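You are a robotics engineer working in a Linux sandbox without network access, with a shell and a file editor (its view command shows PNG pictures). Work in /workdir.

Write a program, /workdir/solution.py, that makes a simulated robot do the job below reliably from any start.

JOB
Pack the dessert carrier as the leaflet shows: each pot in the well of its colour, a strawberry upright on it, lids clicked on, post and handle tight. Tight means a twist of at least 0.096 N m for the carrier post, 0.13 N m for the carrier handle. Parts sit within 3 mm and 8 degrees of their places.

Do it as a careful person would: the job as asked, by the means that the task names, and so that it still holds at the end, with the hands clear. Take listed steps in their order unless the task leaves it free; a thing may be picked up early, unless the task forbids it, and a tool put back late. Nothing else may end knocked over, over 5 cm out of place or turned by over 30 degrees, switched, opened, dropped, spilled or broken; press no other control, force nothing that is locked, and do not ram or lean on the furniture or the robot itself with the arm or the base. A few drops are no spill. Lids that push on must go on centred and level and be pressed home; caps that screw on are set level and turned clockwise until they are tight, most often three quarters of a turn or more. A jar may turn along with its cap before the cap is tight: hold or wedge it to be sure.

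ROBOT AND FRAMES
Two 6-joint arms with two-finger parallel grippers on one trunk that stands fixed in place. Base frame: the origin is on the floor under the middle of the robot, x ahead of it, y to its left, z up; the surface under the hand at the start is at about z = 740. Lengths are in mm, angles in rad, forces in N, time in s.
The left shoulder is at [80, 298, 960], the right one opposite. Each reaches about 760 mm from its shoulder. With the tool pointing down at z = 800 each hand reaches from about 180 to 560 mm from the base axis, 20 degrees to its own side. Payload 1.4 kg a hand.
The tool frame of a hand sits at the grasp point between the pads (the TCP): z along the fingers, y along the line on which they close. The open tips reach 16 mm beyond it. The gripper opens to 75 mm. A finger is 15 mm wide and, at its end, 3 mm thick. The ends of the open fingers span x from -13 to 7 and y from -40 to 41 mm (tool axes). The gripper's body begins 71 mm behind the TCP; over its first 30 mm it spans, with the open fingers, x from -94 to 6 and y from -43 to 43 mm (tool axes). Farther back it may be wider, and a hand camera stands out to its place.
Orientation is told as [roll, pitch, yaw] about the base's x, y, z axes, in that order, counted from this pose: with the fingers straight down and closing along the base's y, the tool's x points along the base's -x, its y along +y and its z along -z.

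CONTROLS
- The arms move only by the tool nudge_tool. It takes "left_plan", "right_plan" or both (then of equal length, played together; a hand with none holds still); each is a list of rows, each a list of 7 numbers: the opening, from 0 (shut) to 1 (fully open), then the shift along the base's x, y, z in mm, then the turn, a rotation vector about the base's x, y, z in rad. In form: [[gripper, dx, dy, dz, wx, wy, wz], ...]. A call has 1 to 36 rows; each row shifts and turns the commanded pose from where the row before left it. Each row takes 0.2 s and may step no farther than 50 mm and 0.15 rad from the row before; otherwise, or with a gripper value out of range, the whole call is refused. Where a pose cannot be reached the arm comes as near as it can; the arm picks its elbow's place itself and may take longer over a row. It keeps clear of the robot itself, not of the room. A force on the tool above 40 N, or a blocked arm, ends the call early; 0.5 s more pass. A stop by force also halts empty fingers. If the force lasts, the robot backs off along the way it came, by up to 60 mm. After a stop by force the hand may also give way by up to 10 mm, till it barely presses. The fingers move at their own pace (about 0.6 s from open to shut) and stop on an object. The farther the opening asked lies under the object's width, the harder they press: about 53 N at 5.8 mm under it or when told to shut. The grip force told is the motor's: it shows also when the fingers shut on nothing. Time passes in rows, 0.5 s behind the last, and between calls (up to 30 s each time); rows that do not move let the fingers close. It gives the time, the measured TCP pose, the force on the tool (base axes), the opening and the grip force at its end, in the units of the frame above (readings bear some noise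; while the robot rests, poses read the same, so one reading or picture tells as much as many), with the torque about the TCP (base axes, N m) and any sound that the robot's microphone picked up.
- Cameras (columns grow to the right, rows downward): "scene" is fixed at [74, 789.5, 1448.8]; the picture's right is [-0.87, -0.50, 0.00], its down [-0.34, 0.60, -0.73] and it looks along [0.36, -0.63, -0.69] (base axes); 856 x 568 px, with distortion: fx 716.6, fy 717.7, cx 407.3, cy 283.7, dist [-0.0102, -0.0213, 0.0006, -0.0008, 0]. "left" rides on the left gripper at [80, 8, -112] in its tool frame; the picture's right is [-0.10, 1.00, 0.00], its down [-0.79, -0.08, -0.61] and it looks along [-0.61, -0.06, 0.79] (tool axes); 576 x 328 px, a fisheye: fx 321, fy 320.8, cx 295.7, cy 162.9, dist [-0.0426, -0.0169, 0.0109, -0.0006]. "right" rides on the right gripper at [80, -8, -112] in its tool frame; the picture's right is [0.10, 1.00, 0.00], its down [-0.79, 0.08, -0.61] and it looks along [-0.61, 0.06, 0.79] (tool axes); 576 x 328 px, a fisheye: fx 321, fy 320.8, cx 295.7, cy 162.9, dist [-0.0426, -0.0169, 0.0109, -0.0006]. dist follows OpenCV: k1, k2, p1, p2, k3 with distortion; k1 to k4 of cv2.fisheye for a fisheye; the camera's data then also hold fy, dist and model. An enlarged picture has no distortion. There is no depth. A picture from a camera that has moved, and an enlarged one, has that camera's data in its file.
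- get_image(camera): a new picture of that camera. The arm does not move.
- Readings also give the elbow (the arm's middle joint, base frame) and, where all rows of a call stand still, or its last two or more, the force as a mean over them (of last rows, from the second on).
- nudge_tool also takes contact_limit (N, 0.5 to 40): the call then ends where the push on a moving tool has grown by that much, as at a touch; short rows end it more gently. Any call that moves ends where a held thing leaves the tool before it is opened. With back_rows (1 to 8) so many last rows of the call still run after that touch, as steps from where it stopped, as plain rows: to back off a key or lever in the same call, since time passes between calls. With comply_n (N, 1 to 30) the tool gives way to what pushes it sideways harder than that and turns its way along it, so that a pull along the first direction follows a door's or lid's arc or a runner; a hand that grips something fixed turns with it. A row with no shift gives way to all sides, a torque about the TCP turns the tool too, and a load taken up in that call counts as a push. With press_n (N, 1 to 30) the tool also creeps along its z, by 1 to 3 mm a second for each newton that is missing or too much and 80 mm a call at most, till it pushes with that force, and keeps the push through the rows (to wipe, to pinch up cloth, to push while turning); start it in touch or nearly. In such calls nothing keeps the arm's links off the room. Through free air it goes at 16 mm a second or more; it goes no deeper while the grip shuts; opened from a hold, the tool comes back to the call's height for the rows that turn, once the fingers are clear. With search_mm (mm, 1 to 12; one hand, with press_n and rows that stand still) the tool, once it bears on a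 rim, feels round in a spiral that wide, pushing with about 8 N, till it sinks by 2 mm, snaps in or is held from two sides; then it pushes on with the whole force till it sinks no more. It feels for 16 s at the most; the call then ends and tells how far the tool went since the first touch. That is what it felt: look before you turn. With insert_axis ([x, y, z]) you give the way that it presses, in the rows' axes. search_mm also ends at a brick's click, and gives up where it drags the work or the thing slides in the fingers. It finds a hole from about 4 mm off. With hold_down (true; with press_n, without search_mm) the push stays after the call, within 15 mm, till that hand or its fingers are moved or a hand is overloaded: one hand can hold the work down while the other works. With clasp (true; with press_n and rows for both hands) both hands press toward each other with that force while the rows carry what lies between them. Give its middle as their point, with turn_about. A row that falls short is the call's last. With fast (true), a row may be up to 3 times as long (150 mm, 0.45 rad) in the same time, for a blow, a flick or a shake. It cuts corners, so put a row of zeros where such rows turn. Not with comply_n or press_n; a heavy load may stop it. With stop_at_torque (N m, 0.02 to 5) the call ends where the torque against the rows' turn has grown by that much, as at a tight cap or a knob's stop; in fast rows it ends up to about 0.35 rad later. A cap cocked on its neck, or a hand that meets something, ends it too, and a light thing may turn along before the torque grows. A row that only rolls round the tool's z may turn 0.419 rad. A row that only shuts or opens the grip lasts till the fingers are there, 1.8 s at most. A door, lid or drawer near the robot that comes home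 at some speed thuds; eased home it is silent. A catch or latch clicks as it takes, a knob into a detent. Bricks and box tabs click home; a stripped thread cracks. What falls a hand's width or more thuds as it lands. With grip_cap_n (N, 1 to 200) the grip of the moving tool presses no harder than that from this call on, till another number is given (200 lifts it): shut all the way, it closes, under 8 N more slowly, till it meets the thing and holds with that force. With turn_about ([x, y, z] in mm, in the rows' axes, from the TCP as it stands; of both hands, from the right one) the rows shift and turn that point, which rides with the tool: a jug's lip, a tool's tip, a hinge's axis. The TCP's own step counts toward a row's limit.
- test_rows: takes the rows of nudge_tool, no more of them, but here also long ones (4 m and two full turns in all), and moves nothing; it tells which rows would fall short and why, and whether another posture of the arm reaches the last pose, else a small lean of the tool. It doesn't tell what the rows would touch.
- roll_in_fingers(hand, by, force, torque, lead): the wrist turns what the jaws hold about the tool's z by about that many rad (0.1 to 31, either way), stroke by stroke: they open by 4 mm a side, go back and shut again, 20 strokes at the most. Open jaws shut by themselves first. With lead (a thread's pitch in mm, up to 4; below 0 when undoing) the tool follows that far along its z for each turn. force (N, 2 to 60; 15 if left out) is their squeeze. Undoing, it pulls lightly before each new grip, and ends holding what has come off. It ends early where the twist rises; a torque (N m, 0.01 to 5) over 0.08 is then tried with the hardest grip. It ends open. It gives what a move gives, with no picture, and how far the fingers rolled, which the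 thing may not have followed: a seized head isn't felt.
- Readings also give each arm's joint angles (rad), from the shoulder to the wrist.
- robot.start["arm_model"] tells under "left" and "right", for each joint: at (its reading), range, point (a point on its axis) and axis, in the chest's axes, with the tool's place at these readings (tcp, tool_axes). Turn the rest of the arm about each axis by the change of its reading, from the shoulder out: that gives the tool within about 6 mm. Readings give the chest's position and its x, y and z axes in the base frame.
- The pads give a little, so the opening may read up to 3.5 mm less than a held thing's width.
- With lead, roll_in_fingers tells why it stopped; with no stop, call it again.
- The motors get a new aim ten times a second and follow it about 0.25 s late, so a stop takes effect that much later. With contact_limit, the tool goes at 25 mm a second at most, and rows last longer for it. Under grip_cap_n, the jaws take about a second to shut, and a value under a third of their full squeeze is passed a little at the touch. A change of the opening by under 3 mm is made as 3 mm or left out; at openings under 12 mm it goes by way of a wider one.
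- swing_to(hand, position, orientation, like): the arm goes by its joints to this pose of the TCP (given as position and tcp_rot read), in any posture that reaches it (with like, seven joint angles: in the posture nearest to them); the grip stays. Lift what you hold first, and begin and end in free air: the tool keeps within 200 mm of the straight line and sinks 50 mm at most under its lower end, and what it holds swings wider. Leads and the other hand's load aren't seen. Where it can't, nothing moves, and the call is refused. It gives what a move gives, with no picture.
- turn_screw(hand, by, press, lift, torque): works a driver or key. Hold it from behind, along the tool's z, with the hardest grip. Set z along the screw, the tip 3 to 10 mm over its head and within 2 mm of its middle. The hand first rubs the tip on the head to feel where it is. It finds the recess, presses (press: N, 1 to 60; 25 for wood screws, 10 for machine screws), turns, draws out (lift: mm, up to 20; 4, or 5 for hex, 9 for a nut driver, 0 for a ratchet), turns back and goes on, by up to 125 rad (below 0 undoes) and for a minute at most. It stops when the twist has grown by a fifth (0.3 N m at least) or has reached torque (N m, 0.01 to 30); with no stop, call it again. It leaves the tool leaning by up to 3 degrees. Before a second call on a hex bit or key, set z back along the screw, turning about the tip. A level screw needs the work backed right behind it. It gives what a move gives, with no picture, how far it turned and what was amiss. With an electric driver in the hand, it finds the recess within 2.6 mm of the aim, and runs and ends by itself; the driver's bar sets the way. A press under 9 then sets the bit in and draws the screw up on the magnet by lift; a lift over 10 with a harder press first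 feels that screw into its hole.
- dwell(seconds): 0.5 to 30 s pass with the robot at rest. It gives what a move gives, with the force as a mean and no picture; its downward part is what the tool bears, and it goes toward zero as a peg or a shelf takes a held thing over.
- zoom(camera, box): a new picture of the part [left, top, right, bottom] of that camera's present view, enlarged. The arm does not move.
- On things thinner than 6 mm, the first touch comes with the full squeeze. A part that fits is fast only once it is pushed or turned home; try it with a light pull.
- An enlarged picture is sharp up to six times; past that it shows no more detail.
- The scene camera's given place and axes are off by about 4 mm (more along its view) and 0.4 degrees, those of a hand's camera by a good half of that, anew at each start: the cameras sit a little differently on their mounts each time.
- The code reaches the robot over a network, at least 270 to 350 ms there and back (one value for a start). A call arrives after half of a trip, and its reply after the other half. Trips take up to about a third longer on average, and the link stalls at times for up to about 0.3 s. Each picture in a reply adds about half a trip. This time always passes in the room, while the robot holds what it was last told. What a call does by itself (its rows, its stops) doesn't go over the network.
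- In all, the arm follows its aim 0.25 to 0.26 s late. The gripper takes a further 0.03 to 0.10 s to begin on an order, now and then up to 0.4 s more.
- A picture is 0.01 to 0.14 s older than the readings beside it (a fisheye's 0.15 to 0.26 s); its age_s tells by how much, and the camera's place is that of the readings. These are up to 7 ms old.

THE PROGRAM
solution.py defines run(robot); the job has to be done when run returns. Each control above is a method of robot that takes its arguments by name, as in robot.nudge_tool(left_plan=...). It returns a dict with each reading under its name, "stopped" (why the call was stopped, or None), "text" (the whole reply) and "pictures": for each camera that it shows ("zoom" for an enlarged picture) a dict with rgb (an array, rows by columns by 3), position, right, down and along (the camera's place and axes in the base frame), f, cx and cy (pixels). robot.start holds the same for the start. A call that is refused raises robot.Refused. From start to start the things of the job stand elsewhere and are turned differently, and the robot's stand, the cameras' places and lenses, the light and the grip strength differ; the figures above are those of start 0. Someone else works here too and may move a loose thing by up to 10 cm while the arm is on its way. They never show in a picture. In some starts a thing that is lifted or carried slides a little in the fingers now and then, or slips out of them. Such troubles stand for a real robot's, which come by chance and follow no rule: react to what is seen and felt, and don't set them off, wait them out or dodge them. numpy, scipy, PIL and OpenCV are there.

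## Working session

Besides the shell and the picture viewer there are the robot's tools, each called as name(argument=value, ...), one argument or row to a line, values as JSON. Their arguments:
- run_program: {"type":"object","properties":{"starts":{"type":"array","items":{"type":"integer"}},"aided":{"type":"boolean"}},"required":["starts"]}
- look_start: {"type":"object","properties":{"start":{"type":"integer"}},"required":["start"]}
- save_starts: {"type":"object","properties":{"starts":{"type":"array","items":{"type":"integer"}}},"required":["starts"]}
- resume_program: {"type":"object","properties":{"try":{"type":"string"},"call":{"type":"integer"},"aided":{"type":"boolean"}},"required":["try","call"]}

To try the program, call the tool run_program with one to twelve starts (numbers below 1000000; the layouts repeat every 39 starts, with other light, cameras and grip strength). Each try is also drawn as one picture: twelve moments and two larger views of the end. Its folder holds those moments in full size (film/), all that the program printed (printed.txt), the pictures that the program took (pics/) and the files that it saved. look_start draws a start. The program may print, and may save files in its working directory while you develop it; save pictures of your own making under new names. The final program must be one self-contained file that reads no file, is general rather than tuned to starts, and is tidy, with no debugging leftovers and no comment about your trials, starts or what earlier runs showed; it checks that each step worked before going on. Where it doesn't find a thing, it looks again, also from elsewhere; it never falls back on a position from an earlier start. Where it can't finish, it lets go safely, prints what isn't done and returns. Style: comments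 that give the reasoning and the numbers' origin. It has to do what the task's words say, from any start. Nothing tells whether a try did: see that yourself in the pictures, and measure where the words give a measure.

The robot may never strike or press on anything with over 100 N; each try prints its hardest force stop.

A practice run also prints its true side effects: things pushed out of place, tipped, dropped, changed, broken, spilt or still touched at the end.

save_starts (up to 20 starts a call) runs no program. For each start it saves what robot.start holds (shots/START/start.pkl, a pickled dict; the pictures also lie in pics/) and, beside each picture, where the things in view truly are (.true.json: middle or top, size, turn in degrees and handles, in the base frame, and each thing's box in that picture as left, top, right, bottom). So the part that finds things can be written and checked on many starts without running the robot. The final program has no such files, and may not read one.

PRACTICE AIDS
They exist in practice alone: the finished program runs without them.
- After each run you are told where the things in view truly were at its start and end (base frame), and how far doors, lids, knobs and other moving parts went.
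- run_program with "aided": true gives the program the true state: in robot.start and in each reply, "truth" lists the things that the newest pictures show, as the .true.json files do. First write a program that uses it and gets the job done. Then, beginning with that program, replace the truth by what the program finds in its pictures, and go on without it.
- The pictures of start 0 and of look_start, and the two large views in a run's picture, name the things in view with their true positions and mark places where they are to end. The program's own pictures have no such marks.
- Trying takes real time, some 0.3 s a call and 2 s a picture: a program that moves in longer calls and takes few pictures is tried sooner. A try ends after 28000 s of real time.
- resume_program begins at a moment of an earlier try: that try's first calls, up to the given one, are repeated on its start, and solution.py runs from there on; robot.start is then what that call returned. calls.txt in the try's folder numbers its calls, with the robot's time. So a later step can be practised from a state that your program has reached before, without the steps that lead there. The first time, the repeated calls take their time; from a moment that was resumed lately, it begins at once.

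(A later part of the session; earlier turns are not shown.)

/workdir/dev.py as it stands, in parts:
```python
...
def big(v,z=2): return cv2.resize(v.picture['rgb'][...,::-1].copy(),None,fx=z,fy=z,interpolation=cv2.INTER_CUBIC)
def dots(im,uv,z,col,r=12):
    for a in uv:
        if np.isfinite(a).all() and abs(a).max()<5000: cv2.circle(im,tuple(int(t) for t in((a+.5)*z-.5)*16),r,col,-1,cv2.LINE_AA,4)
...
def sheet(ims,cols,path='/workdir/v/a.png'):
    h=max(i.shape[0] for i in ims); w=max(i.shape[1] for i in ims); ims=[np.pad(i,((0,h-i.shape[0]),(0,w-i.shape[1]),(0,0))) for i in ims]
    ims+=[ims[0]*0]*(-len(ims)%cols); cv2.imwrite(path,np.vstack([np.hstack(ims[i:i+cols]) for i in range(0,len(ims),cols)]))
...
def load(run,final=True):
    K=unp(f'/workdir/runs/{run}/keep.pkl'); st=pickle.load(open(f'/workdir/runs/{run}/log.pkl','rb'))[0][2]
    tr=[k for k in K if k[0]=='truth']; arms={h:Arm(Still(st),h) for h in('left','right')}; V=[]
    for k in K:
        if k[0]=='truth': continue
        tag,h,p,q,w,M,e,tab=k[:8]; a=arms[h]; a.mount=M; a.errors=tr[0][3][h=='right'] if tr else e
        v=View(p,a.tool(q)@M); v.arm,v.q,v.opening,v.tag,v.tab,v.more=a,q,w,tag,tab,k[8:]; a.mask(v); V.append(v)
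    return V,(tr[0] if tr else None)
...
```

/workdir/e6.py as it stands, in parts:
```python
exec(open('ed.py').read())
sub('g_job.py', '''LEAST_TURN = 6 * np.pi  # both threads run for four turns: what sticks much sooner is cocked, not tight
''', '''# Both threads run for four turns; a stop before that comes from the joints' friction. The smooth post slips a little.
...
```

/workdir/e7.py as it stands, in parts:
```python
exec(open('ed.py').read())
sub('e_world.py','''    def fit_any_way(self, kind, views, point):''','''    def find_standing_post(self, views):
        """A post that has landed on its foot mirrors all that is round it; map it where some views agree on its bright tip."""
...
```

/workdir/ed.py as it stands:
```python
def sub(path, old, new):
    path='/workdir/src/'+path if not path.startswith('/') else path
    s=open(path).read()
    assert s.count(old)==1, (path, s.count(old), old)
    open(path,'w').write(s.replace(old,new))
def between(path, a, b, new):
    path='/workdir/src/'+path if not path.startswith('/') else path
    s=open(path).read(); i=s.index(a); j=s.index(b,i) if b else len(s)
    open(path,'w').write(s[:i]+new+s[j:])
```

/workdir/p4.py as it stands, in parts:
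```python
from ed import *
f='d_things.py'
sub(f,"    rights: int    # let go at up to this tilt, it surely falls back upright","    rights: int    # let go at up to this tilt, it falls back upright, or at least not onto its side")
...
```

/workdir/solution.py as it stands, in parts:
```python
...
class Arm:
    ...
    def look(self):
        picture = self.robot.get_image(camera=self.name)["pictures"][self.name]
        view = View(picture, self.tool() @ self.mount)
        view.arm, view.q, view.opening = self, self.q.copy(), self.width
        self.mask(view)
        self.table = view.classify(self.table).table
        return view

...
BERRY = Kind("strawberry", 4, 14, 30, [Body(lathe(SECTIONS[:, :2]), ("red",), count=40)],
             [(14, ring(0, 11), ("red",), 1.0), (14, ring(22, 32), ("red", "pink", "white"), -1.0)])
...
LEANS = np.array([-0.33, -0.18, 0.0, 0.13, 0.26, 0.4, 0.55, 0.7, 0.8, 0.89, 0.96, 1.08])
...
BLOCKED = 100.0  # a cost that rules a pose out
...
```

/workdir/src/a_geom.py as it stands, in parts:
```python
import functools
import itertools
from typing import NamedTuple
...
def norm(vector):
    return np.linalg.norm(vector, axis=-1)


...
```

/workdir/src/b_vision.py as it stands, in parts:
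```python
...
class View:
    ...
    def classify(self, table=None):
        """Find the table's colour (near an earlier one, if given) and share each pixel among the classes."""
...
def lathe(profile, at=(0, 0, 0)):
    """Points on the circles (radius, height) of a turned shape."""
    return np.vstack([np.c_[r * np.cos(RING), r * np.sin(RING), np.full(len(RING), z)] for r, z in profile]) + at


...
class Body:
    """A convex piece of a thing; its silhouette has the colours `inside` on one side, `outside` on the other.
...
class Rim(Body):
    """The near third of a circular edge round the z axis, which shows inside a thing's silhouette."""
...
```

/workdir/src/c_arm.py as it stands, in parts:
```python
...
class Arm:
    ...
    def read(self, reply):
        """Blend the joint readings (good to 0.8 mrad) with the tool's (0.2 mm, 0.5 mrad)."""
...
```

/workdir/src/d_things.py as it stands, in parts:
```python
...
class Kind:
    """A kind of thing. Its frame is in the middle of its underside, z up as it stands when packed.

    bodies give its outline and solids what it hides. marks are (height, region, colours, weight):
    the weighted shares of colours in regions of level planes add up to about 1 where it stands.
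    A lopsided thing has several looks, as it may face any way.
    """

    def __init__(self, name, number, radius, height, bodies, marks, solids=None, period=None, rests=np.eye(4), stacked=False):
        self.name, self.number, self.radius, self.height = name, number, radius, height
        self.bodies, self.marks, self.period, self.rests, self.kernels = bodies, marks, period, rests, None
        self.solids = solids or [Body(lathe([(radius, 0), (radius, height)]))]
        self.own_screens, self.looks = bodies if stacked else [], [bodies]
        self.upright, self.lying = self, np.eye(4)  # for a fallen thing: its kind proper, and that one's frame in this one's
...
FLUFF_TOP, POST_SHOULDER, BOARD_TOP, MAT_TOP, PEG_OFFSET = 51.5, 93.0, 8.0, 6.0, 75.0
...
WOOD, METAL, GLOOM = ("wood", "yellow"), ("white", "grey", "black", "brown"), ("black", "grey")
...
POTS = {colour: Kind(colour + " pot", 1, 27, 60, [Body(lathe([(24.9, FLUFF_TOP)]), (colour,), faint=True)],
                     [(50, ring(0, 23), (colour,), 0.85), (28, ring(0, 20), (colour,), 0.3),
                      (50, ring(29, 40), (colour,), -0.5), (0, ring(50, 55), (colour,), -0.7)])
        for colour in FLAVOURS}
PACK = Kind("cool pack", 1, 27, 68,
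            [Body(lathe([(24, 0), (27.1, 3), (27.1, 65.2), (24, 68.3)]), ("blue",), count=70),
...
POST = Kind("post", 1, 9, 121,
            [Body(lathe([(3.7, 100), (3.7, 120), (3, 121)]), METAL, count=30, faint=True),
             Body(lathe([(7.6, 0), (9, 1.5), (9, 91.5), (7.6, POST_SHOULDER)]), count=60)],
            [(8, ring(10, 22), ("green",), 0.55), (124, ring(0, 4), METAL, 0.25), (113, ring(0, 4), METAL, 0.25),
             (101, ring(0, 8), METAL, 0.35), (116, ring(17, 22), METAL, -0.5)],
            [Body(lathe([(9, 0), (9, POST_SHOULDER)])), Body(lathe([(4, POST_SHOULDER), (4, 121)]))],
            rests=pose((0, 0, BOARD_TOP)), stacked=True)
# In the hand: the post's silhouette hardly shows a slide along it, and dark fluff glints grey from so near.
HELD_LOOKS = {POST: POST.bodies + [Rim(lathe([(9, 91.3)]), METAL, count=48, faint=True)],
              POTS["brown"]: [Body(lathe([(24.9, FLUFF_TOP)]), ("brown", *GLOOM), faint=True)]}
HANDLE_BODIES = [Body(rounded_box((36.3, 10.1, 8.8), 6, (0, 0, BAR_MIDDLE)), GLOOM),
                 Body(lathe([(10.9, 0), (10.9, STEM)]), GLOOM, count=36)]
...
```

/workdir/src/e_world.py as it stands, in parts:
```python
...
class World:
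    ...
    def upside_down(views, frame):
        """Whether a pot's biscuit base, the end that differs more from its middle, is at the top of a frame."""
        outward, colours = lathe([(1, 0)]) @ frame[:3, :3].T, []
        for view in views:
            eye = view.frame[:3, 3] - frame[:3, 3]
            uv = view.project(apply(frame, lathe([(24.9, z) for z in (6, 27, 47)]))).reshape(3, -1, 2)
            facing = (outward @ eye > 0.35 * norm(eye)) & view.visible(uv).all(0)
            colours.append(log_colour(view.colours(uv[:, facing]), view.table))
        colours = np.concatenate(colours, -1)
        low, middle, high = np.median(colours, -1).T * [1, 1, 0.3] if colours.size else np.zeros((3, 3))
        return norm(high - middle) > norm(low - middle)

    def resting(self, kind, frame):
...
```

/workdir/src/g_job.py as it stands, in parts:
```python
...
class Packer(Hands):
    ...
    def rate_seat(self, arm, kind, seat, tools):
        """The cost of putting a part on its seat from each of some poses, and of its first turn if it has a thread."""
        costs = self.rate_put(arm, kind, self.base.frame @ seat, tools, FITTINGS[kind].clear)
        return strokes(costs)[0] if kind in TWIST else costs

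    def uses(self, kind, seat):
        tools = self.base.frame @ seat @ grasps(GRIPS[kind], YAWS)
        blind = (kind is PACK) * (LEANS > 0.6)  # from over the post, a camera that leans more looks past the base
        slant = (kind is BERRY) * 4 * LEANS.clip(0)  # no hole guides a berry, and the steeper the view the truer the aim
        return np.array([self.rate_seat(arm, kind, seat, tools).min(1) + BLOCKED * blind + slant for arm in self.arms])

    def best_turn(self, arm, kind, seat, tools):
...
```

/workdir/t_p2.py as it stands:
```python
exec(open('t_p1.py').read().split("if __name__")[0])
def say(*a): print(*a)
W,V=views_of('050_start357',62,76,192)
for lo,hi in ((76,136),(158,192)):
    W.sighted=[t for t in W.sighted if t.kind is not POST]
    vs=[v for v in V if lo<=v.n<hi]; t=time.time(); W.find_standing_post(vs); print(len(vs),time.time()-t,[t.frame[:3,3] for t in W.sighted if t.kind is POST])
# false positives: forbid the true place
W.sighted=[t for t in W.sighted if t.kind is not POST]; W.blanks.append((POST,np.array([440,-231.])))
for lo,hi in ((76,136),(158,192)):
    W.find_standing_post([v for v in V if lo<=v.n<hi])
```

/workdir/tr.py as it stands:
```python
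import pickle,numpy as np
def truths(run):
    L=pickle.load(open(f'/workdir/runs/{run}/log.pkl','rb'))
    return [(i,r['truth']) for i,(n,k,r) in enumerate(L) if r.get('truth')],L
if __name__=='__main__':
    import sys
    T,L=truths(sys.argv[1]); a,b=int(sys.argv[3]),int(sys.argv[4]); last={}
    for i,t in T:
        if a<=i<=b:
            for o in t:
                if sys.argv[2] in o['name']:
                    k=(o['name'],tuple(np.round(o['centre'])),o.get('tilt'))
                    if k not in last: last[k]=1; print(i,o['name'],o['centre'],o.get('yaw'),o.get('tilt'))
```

```bash
cd /workdir && python3 - <<'E'
exec(open('ed.py').read())
sub('d_things.py','''# In the hand: the post's silhouette hardly shows a slide along it, and dark fluff glints grey from so near.
HELD_LOOKS = {POST: POST.bodies + [Rim(lathe([(9, 91.3)]), METAL, count=48, faint=True)],
              POTS["brown"]: [Body(lathe([(24.9, FLUFF_TOP)]), ("brown", *GLOOM), faint=True)]}
''','''# In the hand, the post's silhouette hardly shows a slide along it; its shoulder does.
HELD_LOOKS = {POST: POST.bodies + [Rim(lathe([(9, 91.3)]), METAL, count=48, faint=True)]}
''')
sub('d_things.py','''PACK = Kind("cool pack"''','''POTS["brown"].looks = [[Body(lathe([(24.9, FLUFF_TOP)]), ("brown", "white", *GLOOM), faint=True)]]  # dark fluff glints
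PACK = Kind("cool pack"''')
sub('d_things.py','''    A lopsided thing has several looks, as it may face any way.''','''    looks stand in for bodies in close pictures; a lopsided thing has several, as it may face any way.''')
sub('e_world.py','''        return norm(high - middle) > norm(low - middle)
''','''        return norm(high - middle) > norm(low - middle) + 0.15 * frame[2, 2]  # in doubt, a pot is taken to be upright
''')
E
cat > t_p5.py <<'E'
exec(open('dev.py').read())
V,_=load('050_start351',False); ims=[]
for v in V:
    if any(v.tag.startswith(t) for t in('356 near','363 held','382 held','439 held')):
        v.classify(v.tab); im=big(v,1)
        for i,P,uv,n,c in v.more[1]: dots(im,uv,1,(0,0,255),16)
        ims.append(im)
sheet(ims,2)
E
python3 t_p5.py; python3 tr.py 050_start351 chocolate 350 441 | awk 'NR%3==1' | head -14; python3 tr.py 050_start351 'carrier base' 350 441 | head
```

```text
350 chocolate fluff pot [645.0, 6.0, 770.0] 83.0 0
362 chocolate fluff pot [422.0, -106.0, 810.0] 141.0 2
366 chocolate fluff pot [415.0, -13.0, 799.0] 142.0 0
370 chocolate fluff pot [417.0, -11.0, 799.0] 142.0 2
374 chocolate fluff pot [417.0, -10.0, 797.0] 142.0 4
379 chocolate fluff pot [413.0, -12.0, 797.0] 142.0 4
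383 chocolate fluff pot [414.0, -13.0, 798.0] 142.0 1
386 chocolate fluff pot [414.0, -11.0, 797.0] 143.0 2
392 chocolate fluff pot [413.0, -11.0, 797.0] 142.0 1
396 chocolate fluff pot [416.0, -10.0, 798.0] 142.0 0
400 chocolate fluff pot [417.0, -8.0, 802.0] 143.0 1
405 chocolate fluff pot [416.0, -7.0, 802.0] 143.0 2
409 chocolate fluff pot [414.0, -9.0, 800.0] 143.0 1
414 chocolate fluff pot [413.0, -10.0, 799.0] 142.0 1
350 carrier base [366.0, 41.0, 754.0] -92.0 0
```

View /workdir/v/a.png

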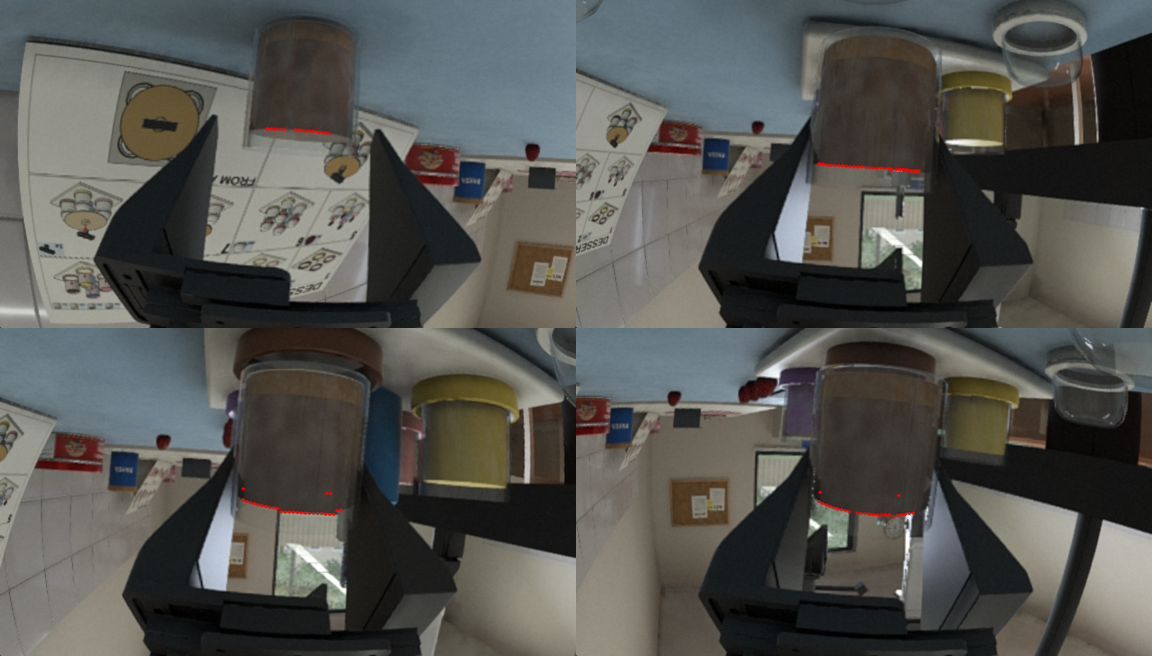

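```bash
cd /workdir && cat > t_p6.py <<'E'
import glob,collections,re
S=collections.defaultdict(list)
for run in sorted(glob.glob('runs/050_*')+glob.glob('runs/049_*')+glob.glob('runs/048_*')+glob.glob('runs/039_*')+glob.glob('runs/038_*')):
    cur=None
    for l in open(run+'/dev.txt'):
        w=l.split()
        if len(w)<2: continue
        if w[1]=='plan':
            name=l.split('plan ')[1].split(' [')[0]; cur=dict(k='pot' if 'pot' in name else name,lean=float(w[-2]),dips=0,put=False)
        elif cur and w[1]=='put': cur['put']=True
        elif cur and w[1]=='dip' and cur['put']: cur['dips']+=1
        elif cur and w[1] in('CKPT','TROUBLE'):
            if cur['put'] and cur['dips']: S[(cur['k'],cur['lean'])].append(str(cur['dips'])+('!' if w[1]=='TROUBLE' else ''))
            cur=None
for k in sorted(S):
    print(k,len(S[k]),dict(collections.Counter(S[k])))
E
python3 t_p6.py
```

```text
('cool pack', 0.26) 27 {'1': 26, '1!': 1}
('cool pack', 0.4) 12 {'1': 12}
('cool pack', 0.55) 9 {'1': 9}
('handle', 0.13) 11 {'1': 6, '1!': 5}
('handle', 0.26) 5 {'1': 5}
('handle', 0.4) 22 {'1': 18, '3': 1, '2': 3}
('handle', 0.55) 3 {'1': 3}
('keeper disc', 0.26) 16 {'1': 16}
('keeper disc', 0.4) 13 {'1': 13}
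('keeper disc', 0.55) 10 {'1': 9, '4': 1}
('keeper disc', 0.7) 2 {'3': 1, '1': 1}
('keeper disc', 0.8) 1 {'1': 1}
('lid', -0.18) 1 {'1': 1}
('lid', 0.0) 4 {'1': 3, '3': 1}
('lid', 0.13) 2 {'1': 2}
('lid', 0.26) 115 {'1': 100, '4': 2, '2': 7, '2!': 1, '5': 1, '3': 2, '4!': 1, '1!': 1}
('lid', 0.4) 36 {'1': 30, '1!': 2, '3': 1, '2': 2, '3!': 1}
('lid', 0.55) 12 {'2': 2, '1': 10}
('lid', 0.7) 5 {'2': 1, '1': 3, '3': 1}
('lid', 0.8) 2 {'1': 2}
('post', 0.13) 7 {'1': 7}
('post', 0.26) 22 {'1': 22}
('post', 0.4) 10 {'1': 10}
('post', 0.55) 7 {'2': 1, '1': 6}
('post', 0.7) 2 {'1': 2}
('pot', 0.0) 2 {'1': 1, '2': 1}
('pot', 0.26) 70 {'1': 70}
('pot', 0.4) 67 {'1': 67}
('pot', 0.55) 31 {'1': 23, '2': 5, '5': 2, '3': 1}
('pot', 0.7) 13 {'1': 10, '13!': 1, '2': 1, '3': 1}
('pot', 0.8) 2 {'2': 1, '1': 1}
('pot', 0.89) 2 {'1': 1, '13!': 1}
('strawberry', -0.33) 1 {'1': 1}
('strawberry', -0.18) 2 {'1': 2}
('strawberry', 0.0) 42 {'1': 39, '1!': 3}
('strawberry', 0.13) 87 {'1': 85, '1!': 2}
('strawberry', 0.26) 26 {'1': 24, '1!': 2}
('strawberry', 0.4) 21 {'1': 21}
('strawberry', 0.55) 10 {'1': 8, '1!': 2}
('strawberry', 0.7) 1 {'1': 1}
```

```bash
cd /workdir && python3 - <<'E'
exec(open('ed.py').read())
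sub('g_job.py','''        slant = (kind is BERRY) * 4 * LEANS.clip(0)  # no hole guides a berry, and the steeper the view the truer the aim
        return np.array([self.rate_seat(arm, kind, seat, tools).min(1) + BLOCKED * blind + slant for arm in self.arms])
''','''        edge_on = (kind in POTS.values()) * 6 * (LEANS > 0.6)  # nor can it measure the fluff's top, which it sees edge-on
        slant = (kind is BERRY) * 4 * LEANS.clip(0)  # no hole guides a berry, and the steeper the view the truer the aim
        return np.array([self.rate_seat(arm, kind, seat, tools).min(1) + BLOCKED * blind + edge_on + slant for arm in self.arms])
''')
sub('a_geom.py','''import functools
''','''"""Pack the dessert carrier as the leaflet shows.

The hand cameras map the table and calibrate both arms on the carrier's base. Things are spotted by their
colours and measured by fitting their outlines to close pictures; a part in hand and its seat are measured
in the same picture, so that the soft arms' errors cancel. Each step is checked, and one that has failed
is tried again after a fresh look. Lengths are in mm, angles in rad and forces in N.
"""
import functools
''')
E
cat mkclean.sh; ./mkclean.sh; python3 -c "
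import solution as s
print(len(open('solution.py').readlines()), s.POTS['brown'].looks[0][0].inside)"; head -22 solution.py; grep -n -E "open\(|pickle|truth|say\(|keep\(|DEV" solution.py | head; python3 t_p2.py | cut -c1-100 | sed -n 2,5p
```

```text
#!/bin/sh
cat src/*.py | grep -v '# DEV' > solution.py && python3 -m py_compile solution.py && wc -l solution.py && grep -nE 'say\(|keep\(|DEG|LOG|DEV|open\(|truth' solution.py
2529 solution.py
2529 ('brown', 'white', 'black', 'grey')
"""Pack the dessert carrier as the leaflet shows.

The hand cameras map the table and calibrate both arms on the carrier's base. Things are spotted by their
colours and measured by fitting their outlines to close pictures; a part in hand and its seat are measured
in the same picture, so that the soft arms' errors cancel. Each step is checked, and one that has failed
is tried again after a fresh look. Lengths are in mm, angles in rad and forces in N.
"""
import functools
import itertools
from typing import NamedTuple

import cv2
import numpy as np
from scipy.ndimage import gaussian_filter1d, map_coordinates
from scipy.optimize import least_squares
from scipy.spatial.transform import Rotation

TABLE = 740.0
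UP = np.array([0.0, 0.0, 1.0])
DOWN_AXES = np.diag([-1.0, 1.0, -1.0])  # tool axes at roll = pitch = yaw = 0


standing 0.75 [ 440. -232.  740.] [(np.float64(0.78), 61), (np.float64(0.78), 61), (np.float64(0.83)
27 1.9243736267089844 [array([ 440., -232.,  740.])]
standing 0.6 [ 440. -236.  740.] [(np.float64(0.79), 56), (np.float64(0.89), 68), (np.float64(0.77),
17 0.9736535549163818 [array([ 440., -236.,  740.])]
```

run_program(
  starts=[370,371,372,373,374,375,376,377,378,379],
)

```text
start 370: the program ran to its end; ended at 1619 s after 700 calls; force stops 0; side effects: none; picture: runs/052_start370/film.png
truly, at the start (base frame, mm): carrier base middle [399.0, 39.0, 754.0], turned -7.0 degrees; strawberry fluff pot middle [352.0, 234.0, 770.0], turned 64.0 degrees; small strawberry middle [249.0, 105.0, 755.0], turned -82.0 degrees; lemon fluff pot middle [452.0, 315.0, 770.0], turned 33.0 degrees; small strawberry middle [190.0, 187.0, 755.0], turned -163.0 degrees; chocolate fluff pot middle [443.0, 198.0, 770.0], turned -98.0 degrees; small strawberry middle [217.0, -28.0, 755.0], turned 152.0 degrees; blueberry fluff pot middle [335.0, 460.0, 770.0], turned 43.0 degrees; small strawberry middle [566.0, 375.0, 755.0], turned -44.0 degrees; cool pack middle [334.0, 341.0, 774.0], turned -178.0 degrees; keeper disc middle [495.0, -170.0, 749.0], turned -90.0 degrees; dome lid middle [236.0, -123.0, 759.0], turned -102.0 degrees; dome lid middle [231.0, -217.0, 759.0], turned 5.0 degrees; dome lid middle [329.0, -127.0, 759.0], turned -90.0 degrees; dome lid middle [333.0, -221.0, 759.0], turned -80.0 degrees; carrier post middle [255.0, -309.0, 808.0], turned -90.0 degrees
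truly, at the end (base frame, mm): carrier base middle [361.0, 40.0, 754.0], turned -8.0 degrees; strawberry fluff pot middle [308.0, -2.0, 785.0], turned 117.0 degrees; small strawberry middle [401.0, -14.0, 822.0], turned 34.0 degrees; lemon fluff pot middle [401.0, -13.0, 785.0], turned 26.0 degrees; small strawberry middle [320.0, 93.0, 822.0], turned -144.0 degrees; chocolate fluff pot middle [415.0, 80.0, 785.0], turned 151.0 degrees; small strawberry middle [217.0, -28.0, 755.0], turned 152.0 degrees; blueberry fluff pot middle [321.0, 92.0, 785.0], turned -40.0 degrees; small strawberry middle [309.0, -2.0, 822.0], turned 8.0 degrees; cool pack middle [360.0, 40.0, 789.0], turned 124.0 degrees; keeper disc middle [495.0, -170.0, 749.0], turned -90.0 degrees; dome lid middle [236.0, -123.0, 759.0], turned -102.0 degrees; dome lid middle [231.0, -217.0, 759.0], turned 5.0 degrees; dome lid middle [329.0, -127.0, 759.0], turned -90.0 degrees; dome lid middle [333.0, -221.0, 759.0], turned -80.0 degrees; carrier post middle [361.0, 40.0, 816.0], turned 13.0 degrees
Stopped because the left arm did not get to its goal. Not done: put a strawberry on the brown pot; click a lid onto the yellow pot; click a lid onto the pink pot; click a lid onto the purple pot; click a lid onto the brown pot; put the keeper disc on; put the handle on; tighten the handle; draw the hands back.

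start 371: the program ran to its end; ended at 1774 s after 804 calls; force stops 0; side effects: none; picture: runs/052_start371/film.png
truly, at the start (base frame, mm): carrier base middle [513.0, 102.0, 754.0], turned 170.0 degrees; strawberry fluff pot middle [503.0, 381.0, 770.0], turned -51.0 degrees; small strawberry middle [330.0, 180.0, 755.0], turned 125.0 degrees; lemon fluff pot middle [503.0, 271.0, 770.0], turned 26.0 degrees; small strawberry middle [286.0, 448.0, 755.0], turned -101.0 degrees; chocolate fluff pot middle [608.0, 271.0, 770.0], turned -171.0 degrees; small strawberry middle [408.0, 473.0, 755.0], turned 72.0 degrees; blueberry fluff pot middle [607.0, 499.0, 770.0], turned -9.0 degrees; small strawberry middle [338.0, 518.0, 755.0], turned -7.0 degrees; cool pack middle [511.0, 485.0, 774.0], turned -92.0 degrees; keeper disc middle [634.0, -256.0, 749.0], turned -3.0 degrees; dome lid middle [318.0, -71.0, 759.0], turned -171.0 degrees; dome lid middle [332.0, -238.0, 759.0], turned -95.0 degrees; dome lid middle [423.0, -118.0, 759.0], turned 171.0 degrees; dome lid middle [433.0, -217.0, 759.0], turned -85.0 degrees; carrier post middle [314.0, -368.0, 808.0], turned -80.0 degrees
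truly, at the end (base frame, mm): carrier base middle [367.0, 68.0, 754.0], turned 169.0 degrees; strawberry fluff pot middle [422.0, 106.0, 785.0], turned -62.0 degrees; small strawberry middle [311.0, 31.0, 822.0], turned 118.0 degrees; lemon fluff pot middle [329.0, 123.0, 785.0], turned -25.0 degrees; small strawberry middle [422.0, 106.0, 822.0], turned 150.0 degrees; chocolate fluff pot middle [312.0, 30.0, 785.0], turned -152.0 degrees; small strawberry middle [329.0, 122.0, 822.0], turned 60.0 degrees; blueberry fluff pot middle [404.0, 14.0, 785.0], turned -50.0 degrees; small strawberry middle [404.0, 13.0, 822.0], turned -3.0 degrees; cool pack middle [366.0, 69.0, 789.0], turned -154.0 degrees; keeper disc middle [366.0, 68.0, 855.0], turned 45.0 degrees; dome lid middle [329.0, 123.0, 826.0], turned -172.0 degrees; dome lid middle [312.0, 30.0, 826.0], turned -65.0 degrees; dome lid middle [422.0, 106.0, 826.0], turned 110.0 degrees; dome lid middle [404.0, 14.0, 826.0], turned 3.0 degrees; carrier handle middle [367.0, 68.0, 886.0], turned 11.0 degrees
The carrier is packed.

start 372: the program ran to its end; ended at 2103 s after 917 calls; force stops 0; side effects: none; picture: runs/052_start372/film.png
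truly, at the start (base frame, mm): carrier base middle [466.0, 91.0, 754.0], turned 3.0 degrees; strawberry fluff pot middle [503.0, 384.0, 770.0], turned -93.0 degrees; small strawberry middle [245.0, 557.0, 755.0], turned 123.0 degrees; lemon fluff pot middle [403.0, 302.0, 770.0], turned 154.0 degrees; small strawberry middle [372.0, 227.0, 755.0], turned -91.0 degrees; chocolate fluff pot middle [222.0, 165.0, 770.0], turned -170.0 degrees; small strawberry middle [599.0, 405.0, 755.0], turned -177.0 degrees; blueberry fluff pot middle [523.0, 518.0, 770.0], turned 74.0 degrees; small strawberry middle [402.0, 441.0, 755.0], turned 62.0 degrees; cool pack middle [367.0, 584.0, 774.0], turned 141.0 degrees; keeper disc middle [505.0, -154.0, 749.0], turned -92.0 degrees; dome lid middle [285.0, -70.0, 759.0], turned -95.0 degrees; dome lid middle [321.0, -191.0, 759.0], turned -87.0 degrees; dome lid middle [544.0, -325.0, 759.0], turned 162.0 degrees; dome lid middle [282.0, 40.0, 759.0], turned -133.0 degrees; carrier post middle [246.0, -297.0, 808.0], turned -88.0 degrees
truly, at the end (base frame, mm): carrier base middle [416.0, 92.0, 754.0], turned 3.0 degrees; strawberry fluff pot middle [372.0, 41.0, 785.0], turned -60.0 degrees; small strawberry middle [465.0, 47.0, 822.0], turned 114.0 degrees; lemon fluff pot middle [465.0, 47.0, 785.0], turned 147.0 degrees; small strawberry middle [367.0, 135.0, 822.0], turned -127.0 degrees; chocolate fluff pot middle [460.0, 141.0, 785.0], turned -93.0 degrees; blueberry fluff pot middle [366.0, 136.0, 785.0], turned 7.0 degrees; small strawberry middle [372.0, 42.0, 822.0], turned 13.0 degrees; cool pack middle [416.0, 92.0, 789.0], turned 74.0 degrees; keeper disc middle [417.0, 91.0, 855.0], turned -70.0 degrees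; dome lid middle [465.0, 47.0, 826.0], turned -33.0 degrees; dome lid middle [372.0, 41.0, 826.0], turned -53.0 degrees; dome lid middle [366.0, 136.0, 826.0], turned 167.0 degrees; dome lid middle [460.0, 141.0, 826.0], turned -100.0 degrees; carrier handle middle [416.0, 92.0, 886.0], turned 39.0 degrees; fruit slate middle [244.0, 375.0, 743.0], turned -90.0 degrees
The carrier is packed.

start 373: the program ran to its end; ended at 2051 s after 895 calls; force stops 0; side effects: none; picture: runs/052_start373/film.png
truly, at the start (base frame, mm): carrier base middle [443.0, -50.0, 754.0], turned -118.0 degrees; strawberry fluff pot middle [645.0, 329.0, 770.0], turned -9.0 degrees; small strawberry middle [458.0, 327.0, 755.0], turned 119.0 degrees; lemon fluff pot middle [606.0, 141.0, 770.0], turned -11.0 degrees; small strawberry middle [341.0, 379.0, 755.0], turned 100.0 degrees; chocolate fluff pot middle [462.0, 182.0, 770.0], turned -96.0 degrees; small strawberry middle [415.0, 112.0, 755.0], turned -21.0 degrees; blueberry fluff pot middle [545.0, 284.0, 770.0], turned 150.0 degrees; small strawberry middle [281.0, -109.0, 755.0], turned -171.0 degrees; cool pack middle [585.0, 419.0, 774.0], turned -168.0 degrees; keeper disc middle [584.0, -275.0, 749.0], turned -90.0 degrees; dome lid middle [344.0, -230.0, 759.0], turned -90.0 degrees; dome lid middle [351.0, -313.0, 759.0], turned -86.0 degrees; dome lid middle [445.0, -237.0, 759.0], turned -79.0 degrees; dome lid middle [436.0, -322.0, 759.0], turned -90.0 degrees; carrier post middle [363.0, -461.0, 808.0], turned -71.0 degrees
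truly, at the end (base frame, mm): carrier base middle [383.0, -27.0, 754.0], turned -118.0 degrees; strawberry fluff pot middle [362.0, 36.0, 785.0], turned -67.0 degrees; small strawberry middle [319.0, -46.0, 822.0], turned 57.0 degrees; lemon fluff pot middle [319.0, -47.0, 785.0], turned 44.0 degrees; chocolate fluff pot middle [402.0, -90.0, 785.0], turned -115.0 degrees; small strawberry middle [447.0, -9.0, 822.0], turned -86.0 degrees; blueberry fluff pot middle [446.0, -7.0, 785.0], turned 132.0 degrees; small strawberry middle [406.0, -91.0, 822.0], turned -151.0 degrees; cool pack middle [382.0, -26.0, 789.0], turned 134.0 degrees; keeper disc middle [382.0, -27.0, 855.0], turned -48.0 degrees; dome lid middle [446.0, -7.0, 826.0], turned -47.0 degrees; dome lid middle [402.0, -90.0, 826.0], turned -5.0 degrees; dome lid middle [319.0, -47.0, 826.0], turned -67.0 degrees; dome lid middle [362.0, 36.0, 826.0], turned -117.0 degrees; carrier handle middle [383.0, -27.0, 886.0], turned 175.0 degrees; drying board middle [430.0, -438.0, 750.0], turned -72.0 degrees
The carrier is packed.

start 374: the program ran to its end; ended at 2162 s after 931 calls; force stops 0; side effects: none; picture: runs/052_start374/film.png
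truly, at the start (base frame, mm): carrier base middle [326.0, 66.0, 754.0], turned 109.0 degrees; strawberry fluff pot middle [432.0, 336.0, 770.0], turned -47.0 degrees; small strawberry middle [439.0, 501.0, 755.0], turned -112.0 degrees; lemon fluff pot middle [520.0, 318.0, 770.0], turned -106.0 degrees; small strawberry middle [430.0, 242.0, 755.0], turned -165.0 degrees; chocolate fluff pot middle [508.0, 214.0, 770.0], turned -130.0 degrees; small strawberry middle [551.0, 108.0, 755.0], turned -69.0 degrees; blueberry fluff pot middle [335.0, 295.0, 770.0], turned 12.0 degrees; small strawberry middle [219.0, 225.0, 761.0], turned 39.0 degrees; cool pack middle [257.0, 495.0, 774.0], turned 95.0 degrees; keeper disc middle [510.0, -179.0, 749.0], turned -90.0 degrees; dome lid middle [260.0, -150.0, 759.0], turned 173.0 degrees; dome lid middle [454.0, -457.0, 759.0], turned 2.0 degrees; dome lid middle [345.0, -122.0, 759.0], turned 11.0 degrees; dome lid middle [544.0, 29.0, 759.0], turned 145.0 degrees; carrier post middle [331.0, -317.0, 808.0], turned -88.0 degrees
truly, at the end (base frame, mm): carrier base middle [327.0, 66.0, 754.0], turned 109.0 degrees; strawberry fluff pot middle [386.0, 37.0, 785.0], turned -107.0 degrees; small strawberry middle [386.0, 35.0, 822.0], turned 93.0 degrees; chocolate fluff pot middle [266.0, 95.0, 785.0], turned -150.0 degrees; blueberry fluff pot middle [298.0, 7.0, 785.0], turned -69.0 degrees; small strawberry middle [297.0, 6.0, 822.0], turned 88.0 degrees; cool pack middle [326.0, 66.0, 789.0], turned -5.0 degrees; keeper disc middle [326.0, 66.0, 855.0], turned -49.0 degrees; dome lid middle [386.0, 37.0, 826.0], turned 118.0 degrees; dome lid middle [298.0, 7.0, 826.0], turned 82.0 degrees; dome lid middle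 [266.0, 95.0, 826.0], turned 143.0 degrees; carrier handle middle [327.0, 66.0, 886.0], turned -178.0 degrees; fruit slate middle [244.0, 325.0, 743.0], turned -90.0 degrees; drying board middle [401.0, -315.0, 750.0], turned -88.0 degrees
The carrier is packed.

start 375: the program ran to its end; ended at 2025 s after 893 calls; force stops 0; side effects: none; picture: runs/052_start375/film.png
truly, at the start (base frame, mm): carrier base middle [415.0, 141.0, 754.0], turned -89.0 degrees; strawberry fluff pot middle [574.0, 191.0, 770.0], turned 52.0 degrees; small strawberry middle [431.0, 607.0, 755.0], turned -88.0 degrees; lemon fluff pot middle [478.0, 473.0, 770.0], turned -29.0 degrees; small strawberry middle [400.0, 284.0, 755.0], turned 131.0 degrees; chocolate fluff pot middle [263.0, 164.0, 770.0], turned 47.0 degrees; small strawberry middle [604.0, 480.0, 755.0], turned 143.0 degrees; blueberry fluff pot middle [398.0, 361.0, 770.0], turned -57.0 degrees; small strawberry middle [253.0, 263.0, 755.0], turned -144.0 degrees; cool pack middle [613.0, 290.0, 774.0], turned 19.0 degrees; keeper disc middle [539.0, -76.0, 749.0], turned -76.0 degrees; dome lid middle [300.0, -7.0, 759.0], turned 177.0 degrees; dome lid middle [280.0, -119.0, 759.0], turned -94.0 degrees; dome lid middle [381.0, -17.0, 759.0], turned -94.0 degrees; dome lid middle [388.0, -120.0, 759.0], turned -81.0 degrees; carrier post middle [287.0, -252.0, 808.0], turned -96.0 degrees
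truly, at the end (base frame, mm): carrier base middle [415.0, 141.0, 754.0], turned -89.0 degrees; strawberry fluff pot middle [367.0, 187.0, 785.0], turned 23.0 degrees; lemon fluff pot middle [369.0, 93.0, 785.0], turned -8.0 degrees; small strawberry middle [462.0, 189.0, 822.0], turned -23.0 degrees; chocolate fluff pot middle [462.0, 94.0, 785.0], turned 88.0 degrees; small strawberry middle [462.0, 94.0, 822.0], turned 176.0 degrees; blueberry fluff pot middle [461.0, 189.0, 785.0], turned -57.0 degrees; small strawberry middle [369.0, 94.0, 822.0], turned 141.0 degrees; cool pack middle [415.0, 140.0, 789.0], turned 0.0 degrees; keeper disc middle [415.0, 141.0, 855.0], turned -54.0 degrees; dome lid middle [367.0, 187.0, 826.0], turned -172.0 degrees; dome lid middle [461.0, 189.0, 826.0], turned -134.0 degrees; dome lid middle [369.0, 93.0, 826.0], turned -84.0 degrees; dome lid middle [462.0, 94.0, 826.0], turned -29.0 degrees; carrier handle middle [415.0, 141.0, 886.0], turned 1.0 degrees; fruit slate middle [294.0, 425.0, 743.0], turned -90.0 degrees
The carrier is packed.

start 376: the program ran to its end; ended at 2329 s after 1044 calls; force stops 0; side effects: none; picture: runs/052_start376/film.png
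truly, at the start (base frame, mm): carrier base middle [513.0, -26.0, 754.0], turned -98.0 degrees; strawberry fluff pot middle [670.0, 125.0, 770.0], turned -171.0 degrees; small strawberry middle [344.0, -26.0, 755.0], turned -88.0 degrees; lemon fluff pot middle [662.0, 422.0, 770.0], turned 62.0 degrees; small strawberry middle [484.0, 124.0, 755.0], turned -28.0 degrees; chocolate fluff pot middle [584.0, 155.0, 770.0], turned -72.0 degrees; small strawberry middle [402.0, 421.0, 755.0], turned 156.0 degrees; blueberry fluff pot middle [659.0, 265.0, 770.0], turned 2.0 degrees; small strawberry middle [510.0, 352.0, 755.0], turned 45.0 degrees; cool pack middle [502.0, 270.0, 774.0], turned -91.0 degrees; keeper disc middle [634.0, -275.0, 749.0], turned -90.0 degrees; dome lid middle [356.0, -118.0, 759.0], turned -175.0 degrees; dome lid middle [371.0, -270.0, 759.0], turned 7.0 degrees; dome lid middle [550.0, -542.0, 759.0], turned 144.0 degrees; dome lid middle [463.0, -252.0, 759.0], turned -91.0 degrees; carrier post middle [394.0, -420.0, 808.0], turned -90.0 degrees
truly, at the end (base frame, mm): carrier base middle [401.0, -38.0, 754.0], turned -94.0 degrees; strawberry fluff pot middle [357.0, 13.0, 785.0], turned 164.0 degrees; small strawberry middle [447.0, -87.0, 822.0], turned -15.0 degrees; lemon fluff pot middle [351.0, -82.0, 785.0], turned 64.0 degrees; small strawberry middle [358.0, 12.0, 822.0], turned -59.0 degrees; chocolate fluff pot middle [445.0, -88.0, 785.0], turned 55.0 degrees; small strawberry middle [351.0, -81.0, 822.0], turned -2.0 degrees; cool pack middle [401.0, -37.0, 789.0], turned -135.0 degrees; keeper disc middle [401.0, -38.0, 855.0], turned -55.0 degrees; dome lid middle [351.0, -82.0, 826.0], turned -163.0 degrees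; dome lid middle [357.0, 13.0, 826.0], turned -17.0 degrees; dome lid middle [445.0, -88.0, 826.0], turned -92.0 degrees; carrier handle middle [401.0, -38.0, 886.0], turned 167.0 degrees; drying board middle [464.0, -420.0, 750.0], turned -90.0 degrees; fruit slate middle [394.0, 225.0, 743.0], turned -90.0 degrees
The carrier is packed.

start 377: the program ran to its end; ended at 2010 s after 922 calls; force stops 0; side effects: none; picture: runs/052_start377/film.png
truly, at the start (base frame, mm): carrier base middle [469.0, 92.0, 754.0], turned -90.0 degrees; strawberry fluff pot middle [505.0, 248.0, 770.0], turned 123.0 degrees; small strawberry middle [534.0, 463.0, 755.0], turned -117.0 degrees; lemon fluff pot middle [320.0, 182.0, 770.0], turned -143.0 degrees; small strawberry middle [593.0, 258.0, 755.0], turned 73.0 degrees; chocolate fluff pot middle [434.0, 336.0, 770.0], turned 3.0 degrees; small strawberry middle [634.0, 155.0, 755.0], turned -77.0 degrees; blueberry fluff pot middle [607.0, 401.0, 770.0], turned -89.0 degrees; small strawberry middle [283.0, 342.0, 755.0], turned 29.0 degrees; cool pack middle [606.0, 511.0, 774.0], turned 113.0 degrees; keeper disc middle [567.0, -106.0, 749.0], turned 88.0 degrees; dome lid middle [315.0, -2.0, 759.0], turned -30.0 degrees; dome lid middle [334.0, -118.0, 759.0], turned 42.0 degrees; dome lid middle [433.0, -86.0, 759.0], turned -94.0 degrees; dome lid middle [359.0, -347.0, 759.0], turned -88.0 degrees; carrier post middle [318.0, -260.0, 808.0], turned -91.0 degrees
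truly, at the end (base frame, mm): carrier base middle [360.0, 56.0, 754.0], turned -91.0 degrees; strawberry fluff pot middle [313.0, 104.0, 785.0], turned 92.0 degrees; small strawberry middle [313.0, 103.0, 822.0], turned -175.0 degrees; lemon fluff pot middle [312.0, 9.0, 785.0], turned -72.0 degrees; small strawberry middle [407.0, 104.0, 822.0], turned -24.0 degrees; chocolate fluff pot middle [406.0, 8.0, 785.0], turned -7.0 degrees; small strawberry middle [404.0, 7.0, 822.0], turned -37.0 degrees; blueberry fluff pot middle [407.0, 103.0, 785.0], turned 148.0 degrees; small strawberry middle [312.0, 11.0, 822.0], turned -7.0 degrees; cool pack middle [360.0, 56.0, 789.0], turned 52.0 degrees; keeper disc middle [359.0, 55.0, 855.0], turned 117.0 degrees; dome lid middle [313.0, 104.0, 826.0], turned 8.0 degrees; dome lid middle [407.0, 103.0, 826.0], turned -7.0 degrees; dome lid middle [406.0, 8.0, 826.0], turned -6.0 degrees; dome lid middle [312.0, 9.0, 826.0], turned -28.0 degrees; carrier handle middle [360.0, 56.0, 886.0], turned 175.0 degrees
The carrier is packed.

start 378: the program ran to its end; ended at 2588 s after 1137 calls; force stops 0; side effects: none; picture: runs/052_start378/film.png
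truly, at the start (base frame, mm): carrier base middle [517.0, 19.0, 754.0], turned 179.0 degrees; strawberry fluff pot middle [709.0, 435.0, 770.0], turned 12.0 degrees; small strawberry middle [415.0, 498.0, 755.0], turned 8.0 degrees; lemon fluff pot middle [551.0, 503.0, 770.0], turned -54.0 degrees; small strawberry middle [332.0, 430.0, 755.0], turned 105.0 degrees; chocolate fluff pot middle [680.0, 126.0, 770.0], turned 136.0 degrees; small strawberry middle [381.0, 88.0, 755.0], turned -84.0 degrees; blueberry fluff pot middle [623.0, 248.0, 770.0], turned -168.0 degrees; small strawberry middle [524.0, 156.0, 755.0], turned -104.0 degrees; cool pack middle [487.0, 315.0, 774.0], turned 81.0 degrees; keeper disc middle [644.0, -187.0, 749.0], turned -84.0 degrees; dome lid middle [352.0, -101.0, 759.0], turned -88.0 degrees; dome lid middle [486.0, -139.0, 759.0], turned -86.0 degrees; dome lid middle [345.0, 17.0, 759.0], turned -10.0 degrees; dome lid middle [489.0, -244.0, 759.0], turned -88.0 degrees; carrier post middle [417.0, -343.0, 808.0], turned -105.0 degrees
truly, at the end (base frame, mm): carrier base middle [408.0, 79.0, 754.0], turned 179.0 degrees; small strawberry middle [454.0, 31.0, 822.0], turned 17.0 degrees; lemon fluff pot middle [361.0, 127.0, 785.0], turned -125.0 degrees; chocolate fluff pot middle [360.0, 33.0, 785.0], turned 145.0 degrees; blueberry fluff pot middle [454.0, 31.0, 785.0], turned 161.0 degrees; small strawberry middle [360.0, 32.0, 822.0], turned 177.0 degrees; cool pack middle [407.0, 79.0, 789.0], turned 41.0 degrees; keeper disc middle [407.0, 79.0, 855.0], turned -46.0 degrees; dome lid middle [361.0, 127.0, 826.0], turned -80.0 degrees; dome lid middle [360.0, 33.0, 826.0], turned -57.0 degrees; dome lid middle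 [454.0, 31.0, 826.0], turned -11.0 degrees; carrier handle middle [408.0, 79.0, 886.0], turned 36.0 degrees; fruit slate middle [392.0, 325.0, 743.0], turned -90.0 degrees; drying board middle [484.0, -362.0, 750.0], turned -105.0 degrees
The carrier is packed.

start 379: the program ran to its end; ended at 2170 s after 963 calls; force stops 0; side effects: none; picture: runs/052_start379/film.png
truly, at the start (base frame, mm): carrier base middle [482.0, 88.0, 754.0], turned -97.0 degrees; strawberry fluff pot middle [496.0, 269.0, 770.0], turned 127.0 degrees; small strawberry middle [455.0, 525.0, 755.0], turned -117.0 degrees; lemon fluff pot middle [312.0, 193.0, 770.0], turned -163.0 degrees; small strawberry middle [723.0, 416.0, 755.0], turned -151.0 degrees; chocolate fluff pot middle [640.0, 316.0, 770.0], turned -163.0 degrees; small strawberry middle [328.0, 55.0, 755.0], turned -127.0 degrees; blueberry fluff pot middle [512.0, 432.0, 770.0], turned 86.0 degrees; small strawberry middle [286.0, 407.0, 761.0], turned 9.0 degrees; cool pack middle [663.0, 189.0, 774.0], turned -22.0 degrees; keeper disc middle [593.0, -117.0, 749.0], turned -92.0 degrees; dome lid middle [302.0, -45.0, 759.0], turned 52.0 degrees; dome lid middle [432.0, -392.0, 759.0], turned 140.0 degrees; dome lid middle [442.0, -162.0, 759.0], turned -162.0 degrees; dome lid middle [326.0, -166.0, 759.0], turned 179.0 degrees; carrier post middle [344.0, -270.0, 808.0], turned -90.0 degrees
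truly, at the end (base frame, mm): carrier base middle [361.0, 29.0, 754.0], turned -97.0 degrees; strawberry fluff pot middle [320.0, 82.0, 785.0], turned 91.0 degrees; small strawberry middle [320.0, 81.0, 822.0], turned 163.0 degrees; lemon fluff pot middle [309.0, -12.0, 785.0], turned -110.0 degrees; small strawberry middle [404.0, -24.0, 822.0], turned -139.0 degrees; chocolate fluff pot middle [403.0, -23.0, 785.0], turned 162.0 degrees; small strawberry middle [414.0, 70.0, 822.0], turned 144.0 degrees; blueberry fluff pot middle [414.0, 70.0, 785.0], turned -60.0 degrees; small strawberry middle [310.0, -12.0, 822.0], turned -67.0 degrees; cool pack middle [361.0, 29.0, 789.0], turned -45.0 degrees; keeper disc middle [362.0, 28.0, 855.0], turned -68.0 degrees; dome lid middle [320.0, 82.0, 826.0], turned 46.0 degrees; dome lid middle [414.0, 70.0, 826.0], turned -127.0 degrees; dome lid middle [309.0, -12.0, 826.0], turned -139.0 degrees; dome lid middle [403.0, -23.0, 826.0], turned -108.0 degrees; carrier handle middle [361.0, 29.0, 886.0], turned -163.0 degrees
The carrier is packed.
```

```bash
cd /workdir; cp solution.py sol_052.py; ls runs/052_start370; cat runs/052_start370/printed.txt | cut -c1-200; awk '{print $1,$2,$4,$5,$6,$7,$8}' runs/052_start370/calls.txt | sed -n '455,700p' | awk '{printf "%s:%s ", $1, substr($3,1,1)} END{print ""}'; tail -3 runs/052_start370/calls.txt; ls runs/052_start370/pics/*.png | wc -l; sed -n 95,145p src/c_arm.py
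```

```text
calls.txt
film
film.png
pics
printed.txt
solution.py
Stopped because the left arm did not get to its goal. Not done: put a strawberry on the brown pot; click a lid onto the yellow pot; click a lid onto the pink pot; click a lid onto the purple pot; clic
455:n 456:n 457:n 458:n 459:n 460:n 461:g 462:n 463:n 464:n 465:g 466:n 467:n 468:n 469:g 470:n 471:g 472:n 473:g 474:n 475:g 476:n 477:g 478:n 479:g 480:n 481:g 482:n 483:n 484:n 485:n 486:n 487:n 488:n 489:n 490:n 491:g 492:n 493:n 494:n 495:g 496:n 497:n 498:n 499:g 500:n 501:g 502:n 503:n 504:g 505:n 506:g 507:n 508:g 509:n 510:g 511:n 512:g 513:n 514:g 515:n 516:n 517:g 518:n 519:g 520:n 521:n 522:n 523:n 524:n 525:n 526:n 527:g 528:n 529:n 530:n 531:n 532:g 533:n 534:n 535:n 536:g 537:n 538:n 539:n 540:g 541:n 542:g 543:n 544:g 545:n 546:s 547:s 548:n 549:n 550:g 551:n 552:g 553:n 554:g 555:n 556:g 557:n 558:g 559:n 560:g 561:n 562:g 563:n 564:n 565:g 566:n 567:g 568:n 569:g 570:n 571:g 572:n 573:g 574:n 575:g 576:n 577:g 578:n 579:n 580:g 581:n 582:s 583:s 584:n 585:n 586:g 587:n 588:g 589:n 590:g 591:n 592:g 593:n 594:g 595:n 596:g 597:n 598:g 599:n 600:n 601:g 602:n 603:g 604:n 605:g 606:n 607:g 608:n 609:g 610:n 611:g 612:n 613:g 614:n 615:n 616:g 617:n 618:g 619:n 620:n 621:s 622:s 623:n 624:n 625:g 626:n 627:g 628:n 629:g 630:n 631:g 632:n 633:g 634:n 635:g 636:n 637:g 638:n 639:n 640:g 641:n 642:g 643:n 644:g 645:n 646:g 647:n 648:g 649:n 650:g 651:n 652:g 653:n 654:n 655:g 656:n 657:s 658:s 659:n 660:n 661:g 662:n 663:g 664:n 665:g 666:n 667:g 668:n 669:g 670:n 671:g 672:n 673:g 674:n 675:n 676:g 677:n 678:g 679:n 680:g 681:n 682:g 683:n 684:g 685:n 686:g 687:n 688:g 689:n 690:n 691:g 692:n 693:g 694:n 695:n 696:n 697:s 698:s 699:n 700:n 
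698 1610.0 s swing_to
699 1614.4 s nudge_tool
700 1618.9 s nudge_tool
207
        out, up = np.hypot(x, y) - SHOULDER_OUT - WRIST * np.sin(pitch), z - WRIST * np.cos(pitch)
        bend = np.arccos(np.clip((out ** 2 + up ** 2 - UPPER_ARM ** 2 - FOREARM ** 2) / (2 * UPPER_ARM * FOREARM), -1, 1))
        upper = np.arctan2(out, up) - np.arctan2(FOREARM * np.sin(bend), UPPER_ARM + FOREARM * np.cos(bend))
        return np.stack([self.side * yaw, upper, bend + ELBOW_KINK, pitch - upper - bend - ELBOW_KINK, swing, roll], -1)

    @staticmethod
    def loads(q):
        """Rough gravity torques (N m) on the joints, for links of about a kilogram each."""
        q = np.moveaxis(np.asarray(q, float), -1, 0)
        pitch = q[1] + q[2] + q[3]
        hand = np.sin(pitch) * (1.0 + 0.6 * np.sin(q[4]))
        elbow = 5.2 * np.sin(q[1] + q[2] - ELBOW_KINK) + hand
        return np.stack([0 * hand, 8.5 * np.sin(q[1]) + elbow, elbow, hand, 0.6 * np.cos(pitch) * np.cos(q[4]), 0 * hand], -1)

    def bends(self, q, errors):
        return errors[:6] + self.loads(q) * np.r_[0, errors[6:10], 0]

    def foot(self, errors):
        return nudged(pose(self.root), errors[10:]) @ pose(-self.root)

    def tool(self, q=None, errors=None):
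        """Where the tool truly is."""
        q, errors = self.q if q is None else q, self.errors if errors is None else errors
        return self.foot(errors) @ self.forward(q + self.bends(q, errors))

    def solve(self, frame):
        """The joint readings at which the tool truly is at frame."""
        true = self.backward(inv(self.foot(self.errors)) @ frame)
        return true - self.bends(true - self.bends(true, self.errors), self.errors)

    def room(self, q):
        """How far the joints, as read and as they truly stand, are from their limits; negative where a pose is out of reach."""
        both = np.stack([q, self.backward(self.tool(q))])
        return np.minimum(both - self.limits[:, 0], self.limits[:, 1] - both).min((0, -1))

    def inside(self, q):
        """The nearest joint angles within the stops; an arm that is too straight is drawn in along its length."""
        for _ in range(5):
            true = self.backward(self.tool(q))
            over = (true.clip(*self.stops.T) - true) / 2
            over = np.where(over == 0, q.clip(*self.stops.T) - q, over)
            q = q + over + over[..., [ELBOW]] * [0, -0.5, 0, -0.5, 0, 0]
        return q.clip(*self.stops.T)

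    def slopes(self, q, point=(0, 0, 0), model=None):
        """Shift of a point of the tool, and the tool's turn, per rad of each joint."""
        frames = (model or self.tool)(q + 1e-5 * np.vstack([np.zeros(6), np.eye(6)])) @ pose(point)
        return np.stack([gap(frame, frames[0]) for frame in frames[1:]], 1) / 1e-5

    # -- readings and rows
```

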